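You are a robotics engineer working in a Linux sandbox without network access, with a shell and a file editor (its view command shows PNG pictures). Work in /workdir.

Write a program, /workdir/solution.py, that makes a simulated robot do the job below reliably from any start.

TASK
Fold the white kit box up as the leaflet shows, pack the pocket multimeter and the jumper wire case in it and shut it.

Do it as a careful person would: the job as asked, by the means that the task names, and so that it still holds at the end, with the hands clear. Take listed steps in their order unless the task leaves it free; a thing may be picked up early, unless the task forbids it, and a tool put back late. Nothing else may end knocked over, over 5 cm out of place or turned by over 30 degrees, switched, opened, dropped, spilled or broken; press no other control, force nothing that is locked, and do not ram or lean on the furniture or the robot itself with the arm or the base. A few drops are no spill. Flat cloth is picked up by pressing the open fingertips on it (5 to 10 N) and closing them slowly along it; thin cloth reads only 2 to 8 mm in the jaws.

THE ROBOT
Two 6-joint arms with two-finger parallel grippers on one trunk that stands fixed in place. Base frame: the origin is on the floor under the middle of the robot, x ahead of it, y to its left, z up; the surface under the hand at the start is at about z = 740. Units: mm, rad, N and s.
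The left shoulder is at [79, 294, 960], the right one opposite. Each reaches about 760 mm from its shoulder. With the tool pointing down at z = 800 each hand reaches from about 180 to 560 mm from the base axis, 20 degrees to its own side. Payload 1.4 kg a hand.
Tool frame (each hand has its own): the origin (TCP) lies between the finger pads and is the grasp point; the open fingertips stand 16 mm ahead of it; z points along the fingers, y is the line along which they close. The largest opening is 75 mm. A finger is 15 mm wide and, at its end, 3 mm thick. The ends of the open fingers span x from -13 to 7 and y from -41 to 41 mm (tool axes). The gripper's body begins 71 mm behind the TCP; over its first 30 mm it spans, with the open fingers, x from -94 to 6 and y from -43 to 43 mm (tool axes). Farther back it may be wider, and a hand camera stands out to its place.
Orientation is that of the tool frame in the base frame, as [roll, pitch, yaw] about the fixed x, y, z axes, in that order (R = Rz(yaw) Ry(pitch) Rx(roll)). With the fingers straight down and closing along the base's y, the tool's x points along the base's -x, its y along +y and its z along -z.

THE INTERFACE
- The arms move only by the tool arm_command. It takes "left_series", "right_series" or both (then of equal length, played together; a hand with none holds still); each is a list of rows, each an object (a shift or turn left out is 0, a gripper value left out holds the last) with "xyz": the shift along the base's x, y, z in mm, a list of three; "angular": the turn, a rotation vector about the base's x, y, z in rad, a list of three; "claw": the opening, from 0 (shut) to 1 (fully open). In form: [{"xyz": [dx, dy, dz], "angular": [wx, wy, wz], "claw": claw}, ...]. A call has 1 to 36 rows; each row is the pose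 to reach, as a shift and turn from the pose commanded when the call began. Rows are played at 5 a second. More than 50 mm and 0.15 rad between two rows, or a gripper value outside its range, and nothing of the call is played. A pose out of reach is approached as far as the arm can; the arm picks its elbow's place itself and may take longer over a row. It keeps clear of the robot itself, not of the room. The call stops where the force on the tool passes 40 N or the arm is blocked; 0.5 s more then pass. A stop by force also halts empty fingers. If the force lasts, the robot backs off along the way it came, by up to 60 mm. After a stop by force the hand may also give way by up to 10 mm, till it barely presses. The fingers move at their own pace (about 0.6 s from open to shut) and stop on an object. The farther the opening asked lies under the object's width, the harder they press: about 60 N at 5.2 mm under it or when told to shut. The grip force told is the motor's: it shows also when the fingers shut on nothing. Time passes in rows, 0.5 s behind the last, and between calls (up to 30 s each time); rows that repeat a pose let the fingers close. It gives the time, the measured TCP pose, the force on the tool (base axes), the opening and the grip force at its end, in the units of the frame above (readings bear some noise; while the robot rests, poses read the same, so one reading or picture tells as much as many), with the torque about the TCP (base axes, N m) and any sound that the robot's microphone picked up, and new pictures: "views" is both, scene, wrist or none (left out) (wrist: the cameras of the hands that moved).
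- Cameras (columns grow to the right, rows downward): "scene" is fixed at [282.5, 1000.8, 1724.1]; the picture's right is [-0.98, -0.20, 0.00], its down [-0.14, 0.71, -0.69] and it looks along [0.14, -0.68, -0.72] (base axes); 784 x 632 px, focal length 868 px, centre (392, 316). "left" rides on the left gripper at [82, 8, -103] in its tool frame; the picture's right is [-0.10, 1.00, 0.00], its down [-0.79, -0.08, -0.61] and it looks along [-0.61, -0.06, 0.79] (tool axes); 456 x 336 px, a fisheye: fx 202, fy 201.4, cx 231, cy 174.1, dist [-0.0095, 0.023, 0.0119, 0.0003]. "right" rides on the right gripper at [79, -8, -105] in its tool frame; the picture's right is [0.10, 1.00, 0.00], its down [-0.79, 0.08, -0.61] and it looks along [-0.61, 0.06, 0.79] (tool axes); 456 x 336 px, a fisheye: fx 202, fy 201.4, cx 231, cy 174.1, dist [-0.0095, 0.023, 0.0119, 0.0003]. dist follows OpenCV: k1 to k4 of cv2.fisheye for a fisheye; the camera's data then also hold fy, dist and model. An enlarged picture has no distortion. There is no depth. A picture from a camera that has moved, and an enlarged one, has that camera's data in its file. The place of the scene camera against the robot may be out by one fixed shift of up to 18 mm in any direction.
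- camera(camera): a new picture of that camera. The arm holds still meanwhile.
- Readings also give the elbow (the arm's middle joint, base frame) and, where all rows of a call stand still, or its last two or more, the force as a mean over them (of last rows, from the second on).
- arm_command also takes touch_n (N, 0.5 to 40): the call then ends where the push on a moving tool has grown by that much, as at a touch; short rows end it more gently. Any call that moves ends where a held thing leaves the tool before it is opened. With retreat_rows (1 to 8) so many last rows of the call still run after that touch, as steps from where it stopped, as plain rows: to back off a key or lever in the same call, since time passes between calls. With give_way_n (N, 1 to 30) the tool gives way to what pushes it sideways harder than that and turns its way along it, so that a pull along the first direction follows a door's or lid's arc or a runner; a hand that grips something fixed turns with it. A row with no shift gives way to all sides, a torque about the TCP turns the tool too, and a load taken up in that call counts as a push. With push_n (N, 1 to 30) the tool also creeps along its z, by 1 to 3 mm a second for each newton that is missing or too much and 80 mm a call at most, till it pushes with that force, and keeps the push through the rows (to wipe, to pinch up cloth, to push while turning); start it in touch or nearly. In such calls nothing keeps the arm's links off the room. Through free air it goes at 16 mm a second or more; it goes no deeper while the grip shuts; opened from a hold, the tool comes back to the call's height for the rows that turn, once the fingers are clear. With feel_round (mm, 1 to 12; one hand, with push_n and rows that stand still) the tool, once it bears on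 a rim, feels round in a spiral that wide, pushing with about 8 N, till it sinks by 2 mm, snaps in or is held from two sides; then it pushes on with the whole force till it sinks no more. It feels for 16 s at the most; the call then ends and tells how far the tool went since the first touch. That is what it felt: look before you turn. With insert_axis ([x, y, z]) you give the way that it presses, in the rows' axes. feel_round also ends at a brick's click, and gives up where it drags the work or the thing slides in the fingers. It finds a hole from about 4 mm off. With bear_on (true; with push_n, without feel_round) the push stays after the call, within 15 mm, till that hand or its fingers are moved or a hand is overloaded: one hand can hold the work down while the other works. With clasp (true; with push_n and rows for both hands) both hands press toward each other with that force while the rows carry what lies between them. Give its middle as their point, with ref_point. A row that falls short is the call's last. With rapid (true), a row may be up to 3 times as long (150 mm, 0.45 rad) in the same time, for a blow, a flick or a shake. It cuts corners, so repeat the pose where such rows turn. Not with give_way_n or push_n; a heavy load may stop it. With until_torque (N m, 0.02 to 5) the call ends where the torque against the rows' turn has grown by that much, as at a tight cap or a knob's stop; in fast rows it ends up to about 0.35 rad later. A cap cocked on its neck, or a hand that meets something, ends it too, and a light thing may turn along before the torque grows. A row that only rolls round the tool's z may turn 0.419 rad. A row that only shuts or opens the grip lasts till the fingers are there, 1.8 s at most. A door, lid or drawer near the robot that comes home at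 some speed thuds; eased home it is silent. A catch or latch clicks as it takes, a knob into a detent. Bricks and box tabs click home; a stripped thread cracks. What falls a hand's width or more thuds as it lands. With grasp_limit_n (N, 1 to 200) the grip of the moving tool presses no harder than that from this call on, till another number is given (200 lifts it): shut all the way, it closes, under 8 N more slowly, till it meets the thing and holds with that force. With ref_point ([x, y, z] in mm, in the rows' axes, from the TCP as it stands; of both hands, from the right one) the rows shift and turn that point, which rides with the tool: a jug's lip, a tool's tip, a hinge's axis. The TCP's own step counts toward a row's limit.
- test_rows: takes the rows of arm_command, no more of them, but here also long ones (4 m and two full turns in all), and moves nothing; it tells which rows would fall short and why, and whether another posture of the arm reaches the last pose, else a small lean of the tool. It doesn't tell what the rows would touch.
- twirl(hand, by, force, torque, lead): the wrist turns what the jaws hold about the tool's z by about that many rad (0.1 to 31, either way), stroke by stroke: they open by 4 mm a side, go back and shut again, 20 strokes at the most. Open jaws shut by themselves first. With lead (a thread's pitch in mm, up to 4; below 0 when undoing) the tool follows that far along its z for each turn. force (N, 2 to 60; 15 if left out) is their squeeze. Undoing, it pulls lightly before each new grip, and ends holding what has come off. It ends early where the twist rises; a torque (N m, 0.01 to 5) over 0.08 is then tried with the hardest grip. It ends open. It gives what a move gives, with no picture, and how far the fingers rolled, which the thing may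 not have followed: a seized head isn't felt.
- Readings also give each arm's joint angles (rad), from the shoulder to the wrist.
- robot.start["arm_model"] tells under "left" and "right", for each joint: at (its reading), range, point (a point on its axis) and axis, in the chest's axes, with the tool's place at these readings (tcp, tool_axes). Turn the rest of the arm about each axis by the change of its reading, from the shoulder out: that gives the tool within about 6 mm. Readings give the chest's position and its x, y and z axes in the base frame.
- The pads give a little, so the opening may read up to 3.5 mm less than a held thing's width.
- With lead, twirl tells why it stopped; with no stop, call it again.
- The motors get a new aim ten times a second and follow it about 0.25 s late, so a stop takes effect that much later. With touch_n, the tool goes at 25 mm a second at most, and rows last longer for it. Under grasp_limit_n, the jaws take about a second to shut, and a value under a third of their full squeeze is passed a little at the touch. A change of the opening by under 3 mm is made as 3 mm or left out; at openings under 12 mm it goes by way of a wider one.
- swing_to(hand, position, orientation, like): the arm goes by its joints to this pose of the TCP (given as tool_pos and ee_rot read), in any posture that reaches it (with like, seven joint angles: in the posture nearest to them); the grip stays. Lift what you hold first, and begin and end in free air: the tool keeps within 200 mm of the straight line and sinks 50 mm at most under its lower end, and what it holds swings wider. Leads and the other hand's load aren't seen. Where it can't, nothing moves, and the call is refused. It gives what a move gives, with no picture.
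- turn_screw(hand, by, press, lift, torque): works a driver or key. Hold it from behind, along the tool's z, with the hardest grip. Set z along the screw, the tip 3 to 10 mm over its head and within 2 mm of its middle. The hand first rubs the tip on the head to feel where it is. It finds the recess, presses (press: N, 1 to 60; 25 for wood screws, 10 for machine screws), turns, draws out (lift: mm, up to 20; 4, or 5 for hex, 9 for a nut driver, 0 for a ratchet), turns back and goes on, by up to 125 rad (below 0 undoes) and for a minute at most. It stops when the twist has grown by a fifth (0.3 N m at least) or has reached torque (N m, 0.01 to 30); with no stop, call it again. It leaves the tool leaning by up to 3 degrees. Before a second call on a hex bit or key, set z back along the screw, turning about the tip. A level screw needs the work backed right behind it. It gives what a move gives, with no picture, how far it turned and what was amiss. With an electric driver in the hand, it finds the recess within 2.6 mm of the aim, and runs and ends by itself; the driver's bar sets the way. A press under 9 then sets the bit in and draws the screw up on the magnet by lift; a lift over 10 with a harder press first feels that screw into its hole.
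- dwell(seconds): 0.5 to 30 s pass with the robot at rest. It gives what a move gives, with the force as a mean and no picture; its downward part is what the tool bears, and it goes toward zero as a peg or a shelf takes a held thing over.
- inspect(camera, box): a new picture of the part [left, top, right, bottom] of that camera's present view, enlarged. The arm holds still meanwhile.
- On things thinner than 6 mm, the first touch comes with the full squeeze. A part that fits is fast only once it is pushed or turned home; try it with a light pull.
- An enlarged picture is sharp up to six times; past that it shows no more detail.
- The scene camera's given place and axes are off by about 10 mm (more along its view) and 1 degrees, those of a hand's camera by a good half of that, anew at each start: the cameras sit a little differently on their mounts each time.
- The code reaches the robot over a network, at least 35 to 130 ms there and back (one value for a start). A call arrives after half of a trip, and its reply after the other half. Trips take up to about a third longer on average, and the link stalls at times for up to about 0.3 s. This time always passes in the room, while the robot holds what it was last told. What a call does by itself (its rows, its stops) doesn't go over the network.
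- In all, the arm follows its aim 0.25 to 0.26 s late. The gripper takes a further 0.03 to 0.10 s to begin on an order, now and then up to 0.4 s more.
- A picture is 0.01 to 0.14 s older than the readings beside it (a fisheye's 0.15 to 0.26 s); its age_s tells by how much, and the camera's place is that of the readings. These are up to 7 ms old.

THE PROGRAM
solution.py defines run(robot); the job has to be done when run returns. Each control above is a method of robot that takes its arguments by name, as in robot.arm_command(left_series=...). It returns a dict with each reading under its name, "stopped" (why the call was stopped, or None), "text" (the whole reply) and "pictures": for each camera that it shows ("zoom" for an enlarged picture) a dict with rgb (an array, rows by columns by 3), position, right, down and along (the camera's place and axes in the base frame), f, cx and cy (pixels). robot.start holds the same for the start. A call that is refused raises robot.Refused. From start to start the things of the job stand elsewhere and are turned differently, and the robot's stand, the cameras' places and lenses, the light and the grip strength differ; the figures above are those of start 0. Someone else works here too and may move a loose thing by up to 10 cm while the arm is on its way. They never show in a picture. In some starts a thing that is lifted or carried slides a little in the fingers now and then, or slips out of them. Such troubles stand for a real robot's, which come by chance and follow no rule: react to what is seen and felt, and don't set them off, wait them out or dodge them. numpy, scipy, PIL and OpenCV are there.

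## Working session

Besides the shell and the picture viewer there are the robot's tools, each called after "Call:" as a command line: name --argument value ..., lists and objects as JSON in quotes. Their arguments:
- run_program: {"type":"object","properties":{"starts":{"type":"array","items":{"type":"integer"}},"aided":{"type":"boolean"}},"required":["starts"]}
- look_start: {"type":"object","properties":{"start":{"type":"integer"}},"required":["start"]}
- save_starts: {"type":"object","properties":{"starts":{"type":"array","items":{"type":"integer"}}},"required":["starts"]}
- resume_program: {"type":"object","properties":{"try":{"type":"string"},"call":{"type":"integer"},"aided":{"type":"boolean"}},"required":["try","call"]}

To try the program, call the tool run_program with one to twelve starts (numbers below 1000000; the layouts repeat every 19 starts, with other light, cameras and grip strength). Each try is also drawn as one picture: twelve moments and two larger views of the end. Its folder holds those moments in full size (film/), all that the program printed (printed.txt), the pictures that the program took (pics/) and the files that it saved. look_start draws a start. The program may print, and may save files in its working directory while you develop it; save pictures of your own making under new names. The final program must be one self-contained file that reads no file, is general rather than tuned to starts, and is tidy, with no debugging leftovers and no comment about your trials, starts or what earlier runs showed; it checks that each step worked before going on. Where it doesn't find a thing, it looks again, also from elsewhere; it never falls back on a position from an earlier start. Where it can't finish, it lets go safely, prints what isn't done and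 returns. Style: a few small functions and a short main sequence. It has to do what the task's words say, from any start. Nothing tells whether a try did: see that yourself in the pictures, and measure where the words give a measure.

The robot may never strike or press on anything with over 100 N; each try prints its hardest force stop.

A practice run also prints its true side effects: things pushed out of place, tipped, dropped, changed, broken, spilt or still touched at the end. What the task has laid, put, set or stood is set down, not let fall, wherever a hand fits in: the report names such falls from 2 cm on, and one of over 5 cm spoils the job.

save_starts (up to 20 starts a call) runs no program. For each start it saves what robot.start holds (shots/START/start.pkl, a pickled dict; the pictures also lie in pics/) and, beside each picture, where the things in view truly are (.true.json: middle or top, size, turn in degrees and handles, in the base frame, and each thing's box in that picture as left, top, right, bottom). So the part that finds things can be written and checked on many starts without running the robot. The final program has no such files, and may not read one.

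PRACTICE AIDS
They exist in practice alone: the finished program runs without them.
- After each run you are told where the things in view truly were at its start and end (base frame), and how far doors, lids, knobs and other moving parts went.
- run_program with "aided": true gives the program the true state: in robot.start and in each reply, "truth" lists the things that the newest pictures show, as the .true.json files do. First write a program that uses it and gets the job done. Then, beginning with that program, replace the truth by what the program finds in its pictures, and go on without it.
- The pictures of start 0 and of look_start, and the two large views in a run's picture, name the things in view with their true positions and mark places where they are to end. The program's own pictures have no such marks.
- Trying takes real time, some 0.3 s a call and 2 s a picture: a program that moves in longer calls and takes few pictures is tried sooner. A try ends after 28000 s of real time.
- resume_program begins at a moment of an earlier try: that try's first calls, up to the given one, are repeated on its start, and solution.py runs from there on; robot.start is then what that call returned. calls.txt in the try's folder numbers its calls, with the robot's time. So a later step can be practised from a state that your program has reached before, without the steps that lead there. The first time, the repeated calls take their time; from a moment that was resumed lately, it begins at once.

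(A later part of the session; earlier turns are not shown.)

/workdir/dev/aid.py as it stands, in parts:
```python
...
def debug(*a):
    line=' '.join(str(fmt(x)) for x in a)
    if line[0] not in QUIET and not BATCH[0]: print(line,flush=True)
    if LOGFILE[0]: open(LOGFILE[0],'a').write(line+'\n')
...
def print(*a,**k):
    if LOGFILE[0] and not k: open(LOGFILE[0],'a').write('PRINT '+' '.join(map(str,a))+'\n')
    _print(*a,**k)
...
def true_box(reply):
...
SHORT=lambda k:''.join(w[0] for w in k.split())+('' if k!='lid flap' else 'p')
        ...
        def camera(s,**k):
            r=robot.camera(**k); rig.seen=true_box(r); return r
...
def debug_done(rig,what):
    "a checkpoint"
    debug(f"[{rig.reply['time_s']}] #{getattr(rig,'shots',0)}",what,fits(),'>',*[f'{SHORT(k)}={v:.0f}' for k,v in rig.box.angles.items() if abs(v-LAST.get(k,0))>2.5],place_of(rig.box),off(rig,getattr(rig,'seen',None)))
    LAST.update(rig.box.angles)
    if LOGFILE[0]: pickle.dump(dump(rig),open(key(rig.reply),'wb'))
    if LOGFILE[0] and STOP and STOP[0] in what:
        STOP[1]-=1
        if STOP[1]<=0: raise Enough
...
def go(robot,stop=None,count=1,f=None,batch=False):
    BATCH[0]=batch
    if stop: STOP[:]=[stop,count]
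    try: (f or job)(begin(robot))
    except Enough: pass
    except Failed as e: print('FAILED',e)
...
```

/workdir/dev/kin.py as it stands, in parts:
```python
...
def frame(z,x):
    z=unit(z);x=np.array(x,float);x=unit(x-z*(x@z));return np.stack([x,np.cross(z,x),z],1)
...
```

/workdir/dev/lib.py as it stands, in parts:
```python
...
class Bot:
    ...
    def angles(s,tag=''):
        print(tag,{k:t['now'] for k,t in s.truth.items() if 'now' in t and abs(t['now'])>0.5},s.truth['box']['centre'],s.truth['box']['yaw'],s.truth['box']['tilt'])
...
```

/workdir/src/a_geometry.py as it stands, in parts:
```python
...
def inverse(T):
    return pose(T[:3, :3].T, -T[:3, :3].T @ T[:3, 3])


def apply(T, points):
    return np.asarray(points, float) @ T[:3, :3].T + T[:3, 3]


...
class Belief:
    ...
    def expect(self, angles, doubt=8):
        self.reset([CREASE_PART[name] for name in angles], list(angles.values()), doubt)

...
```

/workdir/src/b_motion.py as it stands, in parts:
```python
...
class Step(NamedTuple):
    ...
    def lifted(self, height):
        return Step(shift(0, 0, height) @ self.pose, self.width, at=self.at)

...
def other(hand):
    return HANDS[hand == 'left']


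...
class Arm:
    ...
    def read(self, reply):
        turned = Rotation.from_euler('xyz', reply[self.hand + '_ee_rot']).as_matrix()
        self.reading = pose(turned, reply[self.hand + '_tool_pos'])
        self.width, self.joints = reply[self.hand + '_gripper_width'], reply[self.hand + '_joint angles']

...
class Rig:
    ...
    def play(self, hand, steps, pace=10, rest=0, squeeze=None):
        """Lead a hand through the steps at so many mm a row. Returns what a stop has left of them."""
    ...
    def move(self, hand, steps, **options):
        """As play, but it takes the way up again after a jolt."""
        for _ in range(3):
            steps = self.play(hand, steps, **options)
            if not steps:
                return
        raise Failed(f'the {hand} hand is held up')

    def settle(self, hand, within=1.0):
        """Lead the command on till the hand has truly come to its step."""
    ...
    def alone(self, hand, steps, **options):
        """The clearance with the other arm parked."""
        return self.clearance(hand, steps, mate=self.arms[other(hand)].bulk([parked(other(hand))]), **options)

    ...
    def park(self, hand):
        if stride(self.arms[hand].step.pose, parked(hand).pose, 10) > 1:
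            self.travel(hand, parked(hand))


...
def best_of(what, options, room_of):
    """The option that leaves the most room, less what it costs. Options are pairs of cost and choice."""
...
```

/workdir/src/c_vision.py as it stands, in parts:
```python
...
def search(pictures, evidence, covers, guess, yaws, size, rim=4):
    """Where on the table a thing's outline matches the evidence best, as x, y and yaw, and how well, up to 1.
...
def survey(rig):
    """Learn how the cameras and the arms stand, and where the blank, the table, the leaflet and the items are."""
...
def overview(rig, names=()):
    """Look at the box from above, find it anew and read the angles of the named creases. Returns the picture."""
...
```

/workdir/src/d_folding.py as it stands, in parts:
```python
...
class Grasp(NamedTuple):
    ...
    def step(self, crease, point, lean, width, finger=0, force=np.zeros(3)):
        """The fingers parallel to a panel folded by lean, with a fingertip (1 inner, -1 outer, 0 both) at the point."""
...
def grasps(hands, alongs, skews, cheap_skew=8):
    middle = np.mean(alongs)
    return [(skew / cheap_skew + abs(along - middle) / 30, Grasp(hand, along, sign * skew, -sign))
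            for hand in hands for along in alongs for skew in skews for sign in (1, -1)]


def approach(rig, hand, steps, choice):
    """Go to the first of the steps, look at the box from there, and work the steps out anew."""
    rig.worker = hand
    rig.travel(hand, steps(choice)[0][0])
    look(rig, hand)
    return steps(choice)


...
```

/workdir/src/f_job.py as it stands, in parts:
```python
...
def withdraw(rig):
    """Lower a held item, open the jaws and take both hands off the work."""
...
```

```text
truly, parts that move: white kit box right side turns from 90 (shut) to 0 (open) degrees: 0 at the start, 0 to 153 on the way, 90.2 at the end; white kit box front wall turns from 90 (shut) to 0 (open) degrees: -0 at the start, -1.7 to 90.6 on the way, 89.5 at the end; white kit box right front ear turns from 90 (shut) to 0 (open) degrees: -0 at the start, -44.9 to 148.8 on the way, 89.6 at the end; white kit box wall top turns from 90 (shut) to 0 (open) degrees: -0 at the start, -0.6 to 80.4 on the way, 78.1 at the end; white kit box inner wall turns from 90 (shut) to 0 (open) degrees: 0 at the start, 0 to 132.9 on the way, 100.9 at the end; white kit box back wall turns from 90 (shut) to 0 (open) degrees: -0 at the start, -1 to 3.7 on the way, 0 at the end; white kit box right back ear turns from 90 (shut) to 0 (open) degrees: 0 at the start, -45.3 to 149.4 on the way, 87 at the end; white kit box left side turns from 90 (shut) to 0 (open) degrees: 0 at the start, 0 to 145.8 on the way, 89.8 at the end
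Trying again, as the box is not where it was.
Stopped, as the right lid wing is not in its place. Not done: folding the box up, packing it, shutting it

start 8: the program ran to its end; ended at 830 s after 433 calls; force stops 1, the hardest at 40 N; side effects: none; picture: runs/089_start8/film.png
truly, at the start (base frame, mm): white kit box middle [370.0, 169.0, 741.0], turned -31.0 degrees; pocket multimeter middle [262.0, -174.0, 751.0], turned -84.0 degrees; white kit box inside top [370.0, 170.0, 743.0], turned -31.0 degrees; jumper wire case middle [541.0, -139.0, 749.0], turned 62.0 degrees; white kit box left side middle [267.0, 231.0, 741.0], turned to 0.0 degrees (shut 90.0, open 0.0); white kit box back wall middle [424.0, 259.0, 741.0], turned to -0.0 degrees (shut 90.0, open 0.0); white kit box front wall middle [315.0, 79.0, 741.0], turned to -0.0 degrees (shut 90.0, open 0.0); white kit box left back ear middle [321.0, 320.0, 741.0], turned to 0.0 degrees (shut 90.0, open 0.0); white kit box wall top middle [301.0, 56.0, 741.0], turned to -0.0 degrees (shut 90.0, open 0.0); white kit box left front ear middle [211.0, 139.0, 741.0], turned to -0.0 degrees (shut 90.0, open 0.0); white kit box right side middle [472.0, 107.0, 741.0], turned to 0.0 degrees (shut 90.0, open 0.0); white kit box inner wall middle [288.0, 33.0, 741.0], turned to 0.0 degrees (shut 90.0, open 0.0); white kit box right back ear middle [526.0, 196.0, 741.0], turned to 0.0 degrees (shut 90.0, open 0.0); white kit box right front ear middle [417.0, 15.0, 741.0], turned to -0.0 degrees (shut 90.0, open 0.0); white kit box lid middle [476.0, 345.0, 741.0], turned to 0.0 degrees (shut 90.0, open 0.0); white kit box left lid wing middle [383.0, 404.0, 741.0], turned to 0.0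 degrees (shut 90.0, open 0.0)
truly, at the end (base frame, mm): white kit box middle [383.0, 61.0, 741.0], turned -2.0 degrees; pocket multimeter middle [279.0, -253.0, 751.0], turned 1.0 degrees; white kit box inside top [383.0, 63.0, 743.0], turned -2.0 degrees; jumper wire case middle [372.0, -258.0, 749.0], turned 0.0 degrees; white kit box lid flap middle [391.0, 362.0, 741.0], turned to 0.0 degrees (shut 90.0, open 0.0); white kit box left lid wing middle [279.0, 273.0, 742.0], turned to 0.2 degrees (shut 90.0, open 0.0); white kit box lid middle [389.0, 266.0, 742.0], turned to -0.0 degrees (shut 90.0, open 0.0); white kit box left back ear middle [273.0, 162.0, 766.0], turned to -43.6 degrees (shut 90.0, open 0.0); white kit box right lid wing middle [499.0, 266.0, 742.0], turned to 0.1 degrees (shut 90.0, open 0.0); white kit box back wall middle [386.0, 166.0, 742.0], turned to 0.0 degrees (shut 90.0, open 0.0)
truly, parts that move: white kit box left side turns from 90 (shut) to 0 (open) degrees: 0 at the start, 0 to 160.7 on the way, 95 at the end; white kit box back wall turns from 90 (shut) to 0 (open) degrees: -0 at the start, -0.4 to 0.9 on the way, 0 at the end; white kit box front wall turns from 90 (shut) to 0 (open) degrees: -0 at the start, -0.4 to 0.6 on the way, 0.1 at the end; white kit box left back ear turns from 90 (shut) to 0 (open) degrees: 0 at the start, -78.1 to 0.2 on the way, -43.6 at the end; white kit box wall top turns from 90 (shut) to 0 (open) degrees: -0 at the start, -0.3 to -0 on the way, -0.2 at the end; white kit box left front ear turns from 90 (shut) to 0 (open) degrees: -0 at the start, -78.2 to 0.6 on the way, -43.6 at the end; white kit box right side turns from 90 (shut) to 0 (open) degrees: 0 at the start, 0 to 158.3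 on the way, 90.7 at the end; white kit box inner wall turns from 90 (shut) to 0 (open) degrees: 0 at the start, 0 to 0.4 on the way, 0.2 at the end
Trying again, as the right hand is held up.
Trying again, as the jaws missed the card.
Trying again, as the right hand is held up.
Trying again, as the right hand is held up.
Trying again, as the right hand is held up.
Trying again, as the right hand is held up.
Trying again, as the right hand is held up.
Stopped, as the left front ear is not in its place. Not done: folding the box up, packing it, shutting it

start 9: the program ran to its end; ended at 138 s after 78 calls; force stops 0; side effects: none; picture: runs/089_start9/film.png
truly, at the start (base frame, mm): white kit box middle [429.0, -24.0, 741.0], turned -28.0 degrees; pocket multimeter middle [461.0, -344.0, 751.0], turned -59.0 degrees; white kit box inside top [430.0, -22.0, 743.0], turned -28.0 degrees; jumper wire case middle [648.0, -174.0, 749.0], turned 82.0 degrees; white kit box inner wall middle [354.0, -164.0, 741.0], turned to 0.0 degrees (shut 90.0, open 0.0); white kit box wall top middle [367.0, -141.0, 741.0], turned to -0.0 degrees (shut 90.0, open 0.0); white kit box right front ear middle [484.0, -175.0, 741.0], turned to -0.0 degrees (shut 90.0, open 0.0); white kit box front wall middle [379.0, -117.0, 741.0], turned to -0.0 degrees (shut 90.0, open 0.0); white kit box left front ear middle [272.0, -62.0, 741.0], turned to -0.0 degrees (shut 90.0, open 0.0); white kit box left lid wing middle [429.0, 212.0, 741.0], turned to 0.0 degrees (shut 90.0, open 0.0); white kit box right side middle [535.0, -80.0, 741.0], turned to 0.0 degrees (shut 90.0, open 0.0); white kit box left back ear middle [372.0, 125.0, 741.0], turned to 0.0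 degrees (shut 90.0, open 0.0); white kit box left side middle [323.0, 33.0, 741.0], turned to 0.0 degrees (shut 90.0, open 0.0); white kit box lid flap middle [570.0, 242.0, 741.0], turned to 0.0 degrees (shut 90.0, open 0.0); white kit box lid middle [525.0, 157.0, 741.0], turned to 0.0 degrees (shut 90.0, open 0.0); white kit box back wall middle [478.0, 69.0, 741.0], turned to -0.0 degrees (shut 90.0, open 0.0)
truly, at the end (base frame, mm): white kit box middle [429.0, -24.0, 741.0], turned -28.0 degrees; pocket multimeter middle [461.0, -344.0, 751.0], turned -59.0 degrees; white kit box inside top [430.0, -22.0, 743.0], turned -28.0 degrees; jumper wire case middle [648.0, -174.0, 749.0], turned 82.0 degrees; white kit box left lid wing middle [429.0, 212.0, 741.0], turned to 0.0 degrees (shut 90.0, open 0.0); white kit box inner wall middle [354.0, -164.0, 741.0], turned to 0.0 degrees (shut 90.0, open 0.0)
truly, parts that move: white kit box inner wall turns from 90 (shut) to 0 (open) degrees: 0 at the start, 0 to 0 on the way, 0 at the end; white kit box wall top turns from 90 (shut) to 0 (open) degrees: -0 at the start, -0 to -0 on the way, -0 at the end; white kit box right front ear turns from 90 (shut) to 0 (open) degrees: -0 at the start, -0 to -0 on the way, -0 at the end; white kit box front wall turns from 90 (shut) to 0 (open) degrees: -0 at the start, -0 to -0 on the way, -0 at the end; white kit box left front ear turns from 90 (shut) to 0 (open) degrees: -0 at the start, -0 to -0 on the way, -0 at the end; white kit box left lid wing turns from 90 (shut) to 0 (open) degrees: 0 at the start, 0 to 0 on the way, 0 at the end; white kit box right side turns from 90 (shut) to 0 (open) degrees: 0 at the start, 0 to 0 on the way, 0 at the end; white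 kit box left back ear turns from 90 (shut) to 0 (open) degrees: 0 at the start, 0 to 0 on the way, 0 at the end
Stopped, as the left hand is held up. Not done: finding the things, folding the box up, packing it, shutting it

start 11: the program ran to its end; ended at 228 s after 125 calls; force stops 0; side effects: none; picture: runs/089_start11/film.png
truly, at the start (base frame, mm): white kit box middle [464.0, 100.0, 741.0], turned 12.0 degrees; pocket multimeter middle [320.0, -214.0, 751.0], turned 155.0 degrees; white kit box inside top [464.0, 102.0, 743.0], turned 12.0 degrees; jumper wire case middle [519.0, -261.0, 749.0], turned -142.0 degrees; white kit box left back ear middle [326.0, 178.0, 741.0], turned to 0.0 degrees (shut 90.0, open 0.0); white kit box left side middle [347.0, 76.0, 741.0], turned to 0.0 degrees (shut 90.0, open 0.0); white kit box left lid wing middle [314.0, 282.0, 741.0], turned to 0.0 degrees (shut 90.0, open 0.0); white kit box back wall middle [443.0, 203.0, 741.0], turned to -0.0 degrees (shut 90.0, open 0.0); white kit box left front ear middle [368.0, -30.0, 741.0], turned to -0.0 degrees (shut 90.0, open 0.0); white kit box lid middle [423.0, 301.0, 741.0], turned to 0.0 degrees (shut 90.0, open 0.0); white kit box front wall middle [485.0, -3.0, 741.0], turned to -0.0 degrees (shut 90.0, open 0.0); white kit box wall top middle [491.0, -30.0, 741.0], turned to -0.0 degrees (shut 90.0, open 0.0); white kit box right back ear middle [561.0, 227.0, 741.0], turned to 0.0 degrees (shut 90.0, open 0.0); white kit box inner wall middle [496.0, -55.0, 741.0], turned to 0.0 degrees (shut 90.0, open 0.0); white kit box right side middle [582.0, 124.0, 741.0], turned to 0.0 degrees (shut 90.0, open 0.0); white kit box lid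 flap middle [403.0, 394.0, 741.0], turned to 0.0 degrees (shut 90.0, open 0.0)
truly, at the end (base frame, mm): white kit box middle [452.0, 94.0, 741.0], turned 11.0 degrees; pocket multimeter middle [320.0, -214.0, 751.0], turned 155.0 degrees; white kit box inside top [451.0, 96.0, 743.0], turned 11.0 degrees; jumper wire case middle [519.0, -261.0, 749.0], turned -142.0 degrees; white kit box lid flap middle [395.0, 389.0, 742.0], turned to -0.0 degrees (shut 90.0, open 0.0); white kit box left lid wing middle [304.0, 278.0, 742.0], turned to 0.2 degrees (shut 90.0, open 0.0); white kit box lid middle [413.0, 296.0, 742.0], turned to -0.1 degrees (shut 90.0, open 0.0); white kit box right lid wing middle [521.0, 319.0, 742.0], turned to 0.0 degrees (shut 90.0, open 0.0); white kit box left back ear middle [314.0, 174.0, 744.0], turned to 0.1 degrees (shut 90.0, open 0.0); white kit box back wall middle [432.0, 197.0, 742.0], turned to 0.1 degrees (shut 90.0, open 0.0)
truly, parts that move: white kit box left back ear turns from 90 (shut) to 0 (open) degrees: 0 at the start, 0 to 0.1 on the way, 0.1 at the end; white kit box left side turns from 90 (shut) to 0 (open) degrees: 0 at the start, 0 to 14.6 on the way, 5.1 at the end; white kit box left lid wing turns from 90 (shut) to 0 (open) degrees: 0 at the start, 0 to 0.2 on the way, 0.2 at the end; white kit box back wall turns from 90 (shut) to 0 (open) degrees: -0 at the start, -0 to 0.1 on the way, 0.1 at the end; white kit box left front ear turns from 90 (shut) to 0 (open) degrees: -0 at the start, -0 to 0.1 on the way, 0.1 at the end; white kit box lid turns from 90 (shut) to 0 (open) degrees: 0 at the start, -0.1 to 0 on the way, -0.1 at the end; white kit box front wall turns from 90 (shut) to 0 (open)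 degrees: -0 at the start, -0 to 0.2 on the way, 0.2 at the end; white kit box wall top turns from 90 (shut) to 0 (open) degrees: -0 at the start, -0 to -0 on the way, -0 at the end
Stopped, as the left side is not in its place. Not done: folding the box up, packing it, shutting it

start 12: the program ran to its end; ended at 1724 s after 865 calls; force stops 0; side effects: none; picture: runs/089_start12/film.png
truly, at the start (base frame, mm): white kit box middle [396.0, 5.0, 741.0], turned -17.0 degrees; pocket multimeter middle [362.0, -304.0, 751.0], turned 4.0 degrees; white kit box inside top [396.0, 7.0, 743.0], turned -17.0 degrees; jumper wire case middle [537.0, -260.0, 749.0], turned -156.0 degrees; white kit box left side middle [281.0, 40.0, 741.0], turned to 0.0 degrees (shut 90.0, open 0.0); white kit box left front ear middle [250.0, -62.0, 741.0], turned to -0.0 degrees (shut 90.0, open 0.0); white kit box inner wall middle [350.0, -147.0, 741.0], turned to 0.0 degrees (shut 90.0, open 0.0); white kit box left back ear middle [312.0, 140.0, 741.0], turned to 0.0 degrees (shut 90.0, open 0.0); white kit box wall top middle [357.0, -121.0, 741.0], turned to -0.0 degrees (shut 90.0, open 0.0); white kit box front wall middle [365.0, -96.0, 741.0], turned to -0.0 degrees (shut 90.0, open 0.0); white kit box back wall middle [427.0, 106.0, 741.0], turned to -0.0 degrees (shut 90.0, open 0.0); white kit box right front ear middle [479.0, -133.0, 741.0], turned to -0.0 degrees (shut 90.0, open 0.0); white kit box left lid wing middle [352.0, 237.0, 741.0], turned to 0.0 degrees (shut 90.0, open 0.0); white kit box right side middle [511.0, -30.0, 741.0], turned to 0.0 degrees (shut 90.0, open 0.0); white kit box lid middle [456.0, 201.0, 741.0],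 turned to 0.0 degrees (shut 90.0, open 0.0); white kit box right back ear middle [541.0, 70.0, 741.0], turned to 0.0 degrees (shut 90.0, open 0.0)
truly, at the end (base frame, mm): white kit box middle [373.0, 49.0, 741.0], turned -2.0 degrees; white kit box back wall middle [375.0, 132.0, 765.0], turned to 87.5 degrees (shut 90.0, open 0.0)
truly, parts that move: white kit box left side turns from 90 (shut) to 0 (open) degrees: 0 at the start, 0 to 152.3 on the way, 90.1 at the end; white kit box left front ear turns from 90 (shut) to 0 (open) degrees: -0 at the start, -42.2 to 148.9 on the way, 89.6 at the end; white kit box inner wall turns from 90 (shut) to 0 (open) degrees: 0 at the start, 0 to 122.8 on the way, 99.8 at the end; white kit box left back ear turns from 90 (shut) to 0 (open) degrees: 0 at the start, -42.7 to 149 on the way, 89.4 at the end; white kit box wall top turns from 90 (shut) to 0 (open) degrees: -0 at the start, -0.1 to 82.2 on the way, 79.2 at the end; white kit box front wall turns from 90 (shut) to 0 (open) degrees: -0 at the start, -2.3 to 90.6 on the way, 89.5 at the end; white kit box back wall turns from 90 (shut) to 0 (open) degrees: -0 at the start, -1.2 to 90.5 on the way, 87.5 at the end; white kit box right front ear turns from 90 (shut) to 0 (open) degrees: -0 at the start, -77.4 to 148.5 on the way, 89.6 at the end
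The box is folded up, packed and shut.

start 16: the program ran to its end; ended at 1327 s after 647 calls; force stops 0; side effects: none; picture: runs/089_start16/film.png
truly, at the start (base frame, mm): white kit box middle [308.0, -52.0, 741.0], turned 7.0 degrees; pocket multimeter middle [347.0, -291.0, 751.0], turned -169.0 degrees; white kit box inside top [308.0, -50.0, 743.0], turned 7.0 degrees; jumper wire case middle [559.0, -181.0, 749.0], turned 60.0 degrees; white kit box back wall middle [295.0, 52.0, 741.0], turned to -0.0 degrees (shut 90.0, open 0.0); white kit box inner wall middle [327.0, -209.0, 741.0], turned to 0.0 degrees (shut 90.0, open 0.0); white kit box wall top middle [324.0, -183.0, 741.0], turned to -0.0 degrees (shut 90.0, open 0.0); white kit box front wall middle [321.0, -157.0, 741.0], turned to -0.0 degrees (shut 90.0, open 0.0); white kit box left back ear middle [176.0, 37.0, 741.0], turned to 0.0 degrees (shut 90.0, open 0.0); white kit box left side middle [189.0, -67.0, 741.0], turned to 0.0 degrees (shut 90.0, open 0.0); white kit box left front ear middle [202.0, -173.0, 741.0], turned to -0.0 degrees (shut 90.0, open 0.0); white kit box lid middle [283.0, 152.0, 741.0], turned to 0.0 degrees (shut 90.0, open 0.0); white kit box right back ear middle [414.0, 66.0, 741.0], turned to 0.0 degrees (shut 90.0, open 0.0); white kit box right side middle [427.0, -37.0, 741.0], turned to 0.0 degrees (shut 90.0, open 0.0); white kit box left lid wing middle [173.0, 141.0, 741.0], turned to 0.0 degrees (shut 90.0, open 0.0); white kit box right front ear middle [440.0, -144.0, 741.0], turned to -0.0 degrees (shut 90.0, open 0.0)
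truly, at the end (base frame, mm): white kit box middle [381.0, 59.0, 741.0], turned 2.0 degrees; pocket multimeter middle [347.0, -291.0, 751.0], turned -169.0 degrees; white kit box inside top [381.0, 61.0, 743.0], turned 2.0 degrees; jumper wire case middle [559.0, -181.0, 749.0], turned 60.0 degrees; white kit box lid flap middle [372.0, 360.0, 742.0], turned to 0.2 degrees (shut 90.0, open 0.0); white kit box left lid wing middle [265.0, 265.0, 742.0], turned to 0.2 degrees (shut 90.0, open 0.0); white kit box lid middle [375.0, 265.0, 742.0], turned to -0.0 degrees (shut 90.0, open 0.0); white kit box right lid wing middle [463.0, 270.0, 759.0], turned to 102.4 degrees (shut 90.0, open 0.0); white kit box left back ear middle [309.0, 137.0, 765.0], turned to 86.9 degrees (shut 90.0, open 0.0); white kit box back wall middle [378.0, 165.0, 742.0], turned to 0.0 degrees (shut 90.0, open 0.0)
truly, parts that move: white kit box back wall turns from 90 (shut) to 0 (open) degrees: -0 at the start, -0.4 to 4.4 on the way, 0 at the end; white kit box inner wall turns from 90 (shut) to 0 (open) degrees: 0 at the start, -0.2 to 134.2 on the way, 101.5 at the end; white kit box wall top turns from 90 (shut) to 0 (open) degrees: -0 at the start, -0.1 to 80.3 on the way, 77.4 at the end; white kit box front wall turns from 90 (shut) to 0 (open) degrees: -0 at the start, -0.3 to 90.6 on the way, 89.6 at the end; white kit box left back ear turns from 90 (shut) to 0 (open) degrees: 0 at the start, -56.5 to 148.5 on the way, 86.9 at the end; white kit box left side turns from 90 (shut) to 0 (open) degrees: 0 at the start, 0 to 156.6 on the way, 90.9 at the end; white kit box left front ear turns from 90 (shut) to 0 (open) degrees: -0 at the start, -56.2 to 148.7 on the way, 89.6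 at the end; white kit box lid turns from 90 (shut) to 0 (open) degrees: 0 at the start, -3.4 to 0.1 on the way, -0 at the end
Stopped, as the left lid wing is not in its place. Not done: folding the box up, packing it, shutting it
```

```bash
cd /workdir; cat > dev/nipsum.py <<'E'
import sys,glob,re
for d in sorted(glob.glob(f'runs/{sys.argv[1]}_*')):
    print(d); out=''
    for l in open(d+'/log.txt'):
        if re.match(' ?plan raise the (right|left|wall|lid f)',l): name=''.join(w[0] for w in l.split()[3:-6] if w not in '') ; out=' '.join(l.split()[3:-1])[:44]
        elif ' closed ' in l: out+=' c'+re.search(r' w([\d.]+)',l)[1][:2]
        elif ' rocked ' in l: out+=' r'+re.search(r' w([\d.]+)',l)[1][:2].strip('.')
        elif l.startswith('STOP'): out+=' STOP'
        elif ' nip ' in l: print(' ',out,'=>',re.sub(r'-?\d+,-?\d+,[-\d.]+','',l.split('>')[1]).strip()[:30].replace(' | d',' |')); out=''
E
python dev/nipsum.py 089
```

```text
runs/089_start0
  right side left 0 0 -1 25.0 c70 r0 => rs=4  |
  right side left 0 0 -1 25.0 c69 r0 => rs=10  | rs=6
  right side left 0 0 -1 25.0 c67 r0 => rs=12  |
  right side left 0 0 -1 25.0 c63 r43 c43 r42 => rs=20  | rs=16
  left side left 0 0 1 24.9 c69 r0 => | d
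  left side left 0 0 1 21.2 c67 r0 => | d ls=2
  left side right 0 0 -1 21.5 c70 r0 STOP => ls=8  |
  left side right 0 0 -1 19.8 c64 r50 c52 r43 => ls=22  |
  wall top right 15 -12 1 18.2 left front c61 r0 => | d rfe=87 wt=1
  wall top right 15 -12 1 17.5 left front c59 r48 c49 r45 => wt=1 iw=7  | rfe=87 lfe=87 w
  wall top right 15 -12 1 17.3 left front c62 r45 c46 r43 => wt=6 iw=11  | rfe=87 lfe=87 
  right lid wing left 65 0 -1 25.0 c56 r0 => rlw=10  | rlw=0
  right lid wing left 65 0 -1 25.0 c54 r0 => | d fw=90 rlw=6
  right lid wing left 65 0 -1 25.0 c55 r42 c43 r36 STOP => rlw=20  | lbe=88 fw=90 rlw=4
  left lid wing left -80 0 1 17.2 c54 r0 => llw=10  | rbe=87 fw=90 rlw=1
  left lid wing left -80 0 1 17.2 c55 r43 c44 r35 => llw=21  | rbe=87 fw=90 rlw=1
  lid flap left 0 0 -1 25.0 c61 r51 c61 r42 => lfp=26  | rbe=87 fw=90 lfp=4
runs/089_start1
  right side left 0 0 -1 25.0 c67 r0 => rs=7  | rs=4
  right side left 0 0 -1 25.0 c65 r0 => rs=10  | rs=7
  right side left 0 0 -1 25.0 c63 r48 c48 r42 => rs=19  |
  left side right 0 0 -1 20.4 c69 r0 => ls=3  |
  left side right 0 0 -1 15.0 c70 r0 => ls=8  |
  left side right 0 0 -1 14.4 c65 r42 c42 r42 => ls=20  | ls=11
  wall top right 15 -12 1 16.3 left front c60 r46 c51 r50 => iw=6  | wt=6 iw=20
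  wall top right 15 -12 1 16.1 left front c62 r44 c44 r43 => wt=5 iw=9  | iw=32
  wall top right 15 -12 1 15.9 left front c70 r42 c44 r39 => wt=10 iw=13  | wt=6 iw=45
runs/089_start11
  left side left 0 0 1 25.0 c62 r0 => | d
  left side left 0 0 1 25.0 c68 r0 => | d
  left side left 0 0 1 25.0 c66 r0 => | d
  left side left 0 0 1 25.0 c65 r0 => | d ls=5
  left side left 0 0 1 25.0 c65 r0 => | d
runs/089_start12
  right side right 40 -12 1 24.2 c63 r11 => rs=7  |
  right side right 40 -12 1 23.6 c61 r50 c59 r45 => rs=21  |
  left side left 40 0 1 21.0 c62 r0 => ls=-3  | ls=0
  left side left 40 0 1 16.2 c61 r0 => ls=1  | ls=4
  left side left 40 0 1 22.9 c68 r51 c53 r43 => ls=14  | ls=17
  left side left 0 0 1 23.8 c68 r42 c42 r41 => ls=19  | ls=24
  wall top right 15 -12 1 19.2 left front c60 r46 c48 r46 => iw=7  | rfe=87 wt=6 iw=23
  wall top right 15 -12 1 18.4 left front c57 r45 c46 r43 => wt=6 iw=11  | rfe=87 iw=36
  right lid wing left 65 0 -1 25.0 c58 r0 => rlw=14  | rlw=2
  right lid wing left 65 0 -1 25.0 c54 STOP r18 => rlw=11  | fw=90
  right lid wing left 65 0 -1 25.0 c53 r35 STOP c37 r34 STOP => rlw=21  | rbe=87 fw=90 rlw=4
  left lid wing left -80 0 1 15.1 c57 r0 => llw=7  | rbe=87 fw=90
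  left lid wing left -80 0 1 13.3 c54 r35 c35 r35 => llw=22  | rbe=87 fw=90 llw=1
  lid flap left 0 0 -1 25.0 c62 r49 c54 r40 => lfp=23  | rbe=87 fw=90 lfp=4
runs/089_start16
  right side right 0 0 1 25.0 c67 r0 => | d
  right side right 0 0 1 25.0 c58 r0 => | d
  right side right 0 0 1 25.0 c63 r49 c50 r43 => rs=21  | rs=15
  left side right 0 0 -1 25.0 c72 r0 => | d
  left side right 0 0 -1 25.0 c72 r0 => ls=3  |
  left side right 0 0 -1 25.0 c66 r0 => ls=6  |
  left side right 0 0 -1 25.0 c72 r52 c56 r42 => ls=20  |
  wall top right 15 -12 1 17.2 left front c56 r46 c47 r45 => wt=4 iw=9  | iw=34
  wall top right 15 -12 1 17.2 left front c55 r43 c44 r41 => wt=11 iw=15  | wt=4 iw=53
  right lid wing left 65 0 -1 25.0 c54 r0 => rlw=14  | rlw=2
  right lid wing left 65 0 -1 25.0 c56 r43 c44 r35 STOP => rlw=23  | rlw=43
  left lid wing left -80 0 1 18.6 c56 r0 => | d rbe=87 rlw=172
  left lid wing left -80 0 1 17.9 c51 r0 => | d rbe=87 rlw=172
  left lid wing left -80 0 1 17.9 c51 r0 => | d rbe=87 lbe=87 rlw=172
  left lid wing left -80 0 1 17.9 c56 r0 => | d rbe=86 lbe=87 fw=90 rlw=17
  left lid wing left -80 0 1 17.7 c53 r0 => | d rbe=86 lbe=87 rlw=172
runs/089_start2
  right side left 0 0 -1 25.0 c69 r0 => rs=7  |
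  right side left 0 0 -1 25.0 c66 r51 STOP c52 r43 => rs=18  |
  left side left 0 0 1 24.4 STOP c61 r0 => ls=8  |
  left side left 0 0 1 22.4 STOP c71 r43 STOP c40 r29 => ls=11  |
  left side left 0 0 1 23.9 c72 STOP r42 STOP c43 r42 STOP => ls=19  |
  wall top right 15 -12 1 16.5 left front c60 r48 c49 r46 => iw=7  | rfe=86 wt=8 iw=18
  wall top right 15 -12 1 16.3 left front c68 r46 c47 r44 => wt=5  | rfe=86 wt=9 iw=25
  wall top right 15 -12 1 16.0 left front c57 r43 c46 r44 => wt=8 iw=13  | rfe=86 iw=35
  right lid wing left 65 0 -1 24.0 c54 r0 => rlw=12  | fw=89 wt=90 iw=89 
  right lid wing left 65 0 -1 25.0 c60 r43 c44 r33 STOP => rlw=22  | lbe=88 fw=89 wt=90
  left lid wing left -65 0 1 21.3 c53 r44 c45 r34 => llw=20  | rbe=87 lbe=87 wt=9
  lid flap left 0 0 -1 25.0 c61 r47 c53 r36 => lfp=21  | rbe=86 lbe=87 fw=8
runs/089_start3
  left side left 0 0 -1 25.0 c63 r0 => | d
  left side left 0 0 -1 25.0 c61 r0 => | d
  left side left 0 0 -1 25.0 c62 r0 => | d
  left side left 0 0 -1 25.0 c64 r0 => ls=5  |
  left side left 0 0 -1 25.0 c62 r7 => ls=8  |
runs/089_start4
  left side left 0 0 1 25.0 c67 r0 => | d
  left side left 0 0 1 25.0 c72 r0 => | d
  left side left 0 0 1 25.0 c66 r0 => | d ls=0
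  left side left 0 0 1 25.0 c67 r0 => | d ls=0
  left side left 0 0 1 25.0 c61 r0 => | d ls=0
runs/089_start5
  right side left 0 0 -1 25.0 c68 r57 c67 r49 => rs=19  |
  right side left 0 0 -1 25.0 c70 r46 c51 r40 => rs=25  |
  left side left 0 0 1 21.1 STOP c63 STOP r0 => | d ls=1
  left side right 0 0 -1 23.9 c67 r0 => ls=6  |
  left side right 0 0 -1 21.3 c68 r53 c54 r43 => ls=19  |
  wall top right 15 -12 1 16.3 left front c59 r46 c48 r46 => iw=7  | rfe=86 lfe=88 wt=7 i
  wall top right 15 -12 1 15.8 left front c55 r43 c44 r41 => wt=7 iw=11  | rfe=86 lfe=88 
runs/089_start6
  right side left 0 0 -1 25.0 c61 r0 => | d
  right side left 0 0 -1 25.0 c68 r0 => | d rs=0
  right side left 0 0 -1 25.0 c61 r0 => | d rs=1
  right side left 0 0 -1 25.0 c60 r0 => rs=9  | rs=6
  right side left 0 0 -1 25.0 c62 r44 c43 r42 => rs=20  |
  left side right 0 0 -1 25.0 c72 r0 => | d
  left side right 0 0 -1 25.0 c73 r0 => | d
  left side right 0 0 -1 25.0 c65 r0 => | d
  left side right 0 0 -1 23.9 c70 r0 => | d
  left side right 0 0 -1 23.3 c67 r62 c69 STOP r44 => ls=22  | ls=19
  wall top right 15 -12 1 20.6 right front c60 r46 c48 r45 => wt=3 iw=8  | iw=34
  wall top right 15 -12 1 20.5 right front c57 r40 c41 r40 => wt=8 iw=14  | ls=86 wt=2 iw=
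  right lid wing left 80 0 -1 14.9 c56 r0 => rlw=7  | rlw=0
  right lid wing left 80 0 -1 15.4 c55 r0 => | d rlw=0
  right lid wing left 80 0 -1 15.3 c52 r0 => | d rlw=0
  right lid wing left 80 0 -1 15.4 c58 r0 => | d lbe=87 rlw=0
  right lid wing left 80 0 -1 15.1 c55 r0 => | d rbe=87 lbe=87 rlw=1
runs/089_start8
  right side left 0 0 1 25.0 c62 r58 c62 r43 => rs=17  |
  right side left 0 0 -1 20.3 c68 r43 c43 r42 => rs=22  |
  left side right 0 0 -1 25.0 c69 r0 => ls=7  | ls=5
  left side right 0 0 -1 25.0 c72 r0 => ls=12  |
  left side right 0 0 -1 25.0 c72 STOP r40 c40 r40 => | d
  left side right 0 0 -1 24.7 c69 r43 c43 r42 STOP STOP STOP STOP STOP => ls=13  |
runs/089_start9
```

```bash
cd /workdir; cat > dev/x_nip2.py <<'E'
def nip_test(rig, name, trial, gap=6, pics=(), calls=((2,8),(11,),(14,),(17,),(20,),(23,),(26,))):
    depth, alongs, hands, *_ = EDGES[name]
    force, squeeze, inward = trial
    width = min(depth + gap + 20, WIDEST - 2)
    pin, level = np.array([depth + gap - width, CARD / 2, 0]), 90 - np.degrees(CARD / width)
    def at(grasp, lean, w, share, push=0):
        crease=rig.box.crease(name)
        s=grasp.step(crease, pin, level + lean, w, 1, -force*Z-push*crease[:3,0])
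        return s._replace(at=s.at*(1,1-2*share,1))
    def steps(grasp):
        down = at(grasp,-1,width,.3)
        return [down.lifted(50), down.lifted(8), down.lifted(-5), down], [at(grasp,26,depth+5,0,inward)]
    grasp = best_of('raise the ' + name, grasps(hands, alongs, (0, 12), 2), lambda g: rig.alone(g.hand, sum(steps(g),[])))
    hand, arm = grasp.hand, rig.arms[grasp.hand]
    rig.park(other(hand))
    (above, near, landing, down), _ = approach(rig, hand, steps, grasp)
    crease = rig.box.crease(name); out=[]
    def note(tag,truth=False):
        C=inverse(crease); tips=sorted([apply(C@arm.pose,(0,s*arm.width/2,16))[:2].round(1).tolist() for s in (1,-1)])
        s=f"{arm.width:.0f}"; t=None
        if truth: t=true_box(rig.robot.camera(camera=hand)); s+=f"({t.angles[name]:.0f})"
        debug(' note',tag,arm.width,rig.reply[hand+'_gripper_force'],tips,np.round(C[:3,:3]@rig.reply[hand+'_contact_force'],1),t and (t.angles[name],apply(C,t.crease(name)[:3,3])[:2]))
        out.append(s)
        if tag in pics: rig.robot.inspect(camera=hand, box=[130,110,330,240])
    rig.move(hand, [above, near], pace=20, rest=1, squeeze=FIRM)
    rig.settle(hand)
    rig.move(hand, [landing], pace=4)
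    rig.move(hand, [down], pace=14)
    for _ in range(3):
        before = arm.width
        rig.play(hand, [at(grasp,-1,width-gap,.3,inward)._replace(width=0)], pace=14, rest=2, squeeze=squeeze)
        if before - 1.5 < arm.width or arm.width < width-gap-3: break
    note(0)
    for leans in calls:
        if arm.width>depth-12:
            rig.play(hand, [at(grasp,l,width-gap,0,inward)._replace(width=0) for l in leans], pace=4); note(leans[-1],True)
    rig.play(hand, [arm.step._replace(width=min(arm.width + 10, WIDEST))], rest=1)
    rig.move(hand, [arm.step.lifted(0), arm.step.lifted(45)], pace=20)
    rig.belief.expect({name:10})
    debug('T',SHORT(name),hand[0],grasp.skew,grasp.flip,trial,*out)
E
cat > solution.py <<'E'
exec(open('/workdir/dev/aid.py').read())
exec(open('/workdir/dev/x_nip2.py').read())
def test(rig):
    survey(rig); debug_done(rig,'survey')
    T=[(22,10,0),(22,6,0),(22,10,6),(22,6,8),(25,15,6)]
    for k,name in enumerate(('left side','right side','right lid wing','left lid wing','lid flap')):
        try: nip_test(rig,name,T[(k+int(rig.box.frame[0,3]/9))%5],pics=(8,14,20,26) if k==0 else ())
        except Failed as e: debug('F',e); withdraw(rig)
        overview(rig,[name])
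def run(robot):
    go(robot,f=test,batch=True)
E
```

```text
(no output)
```

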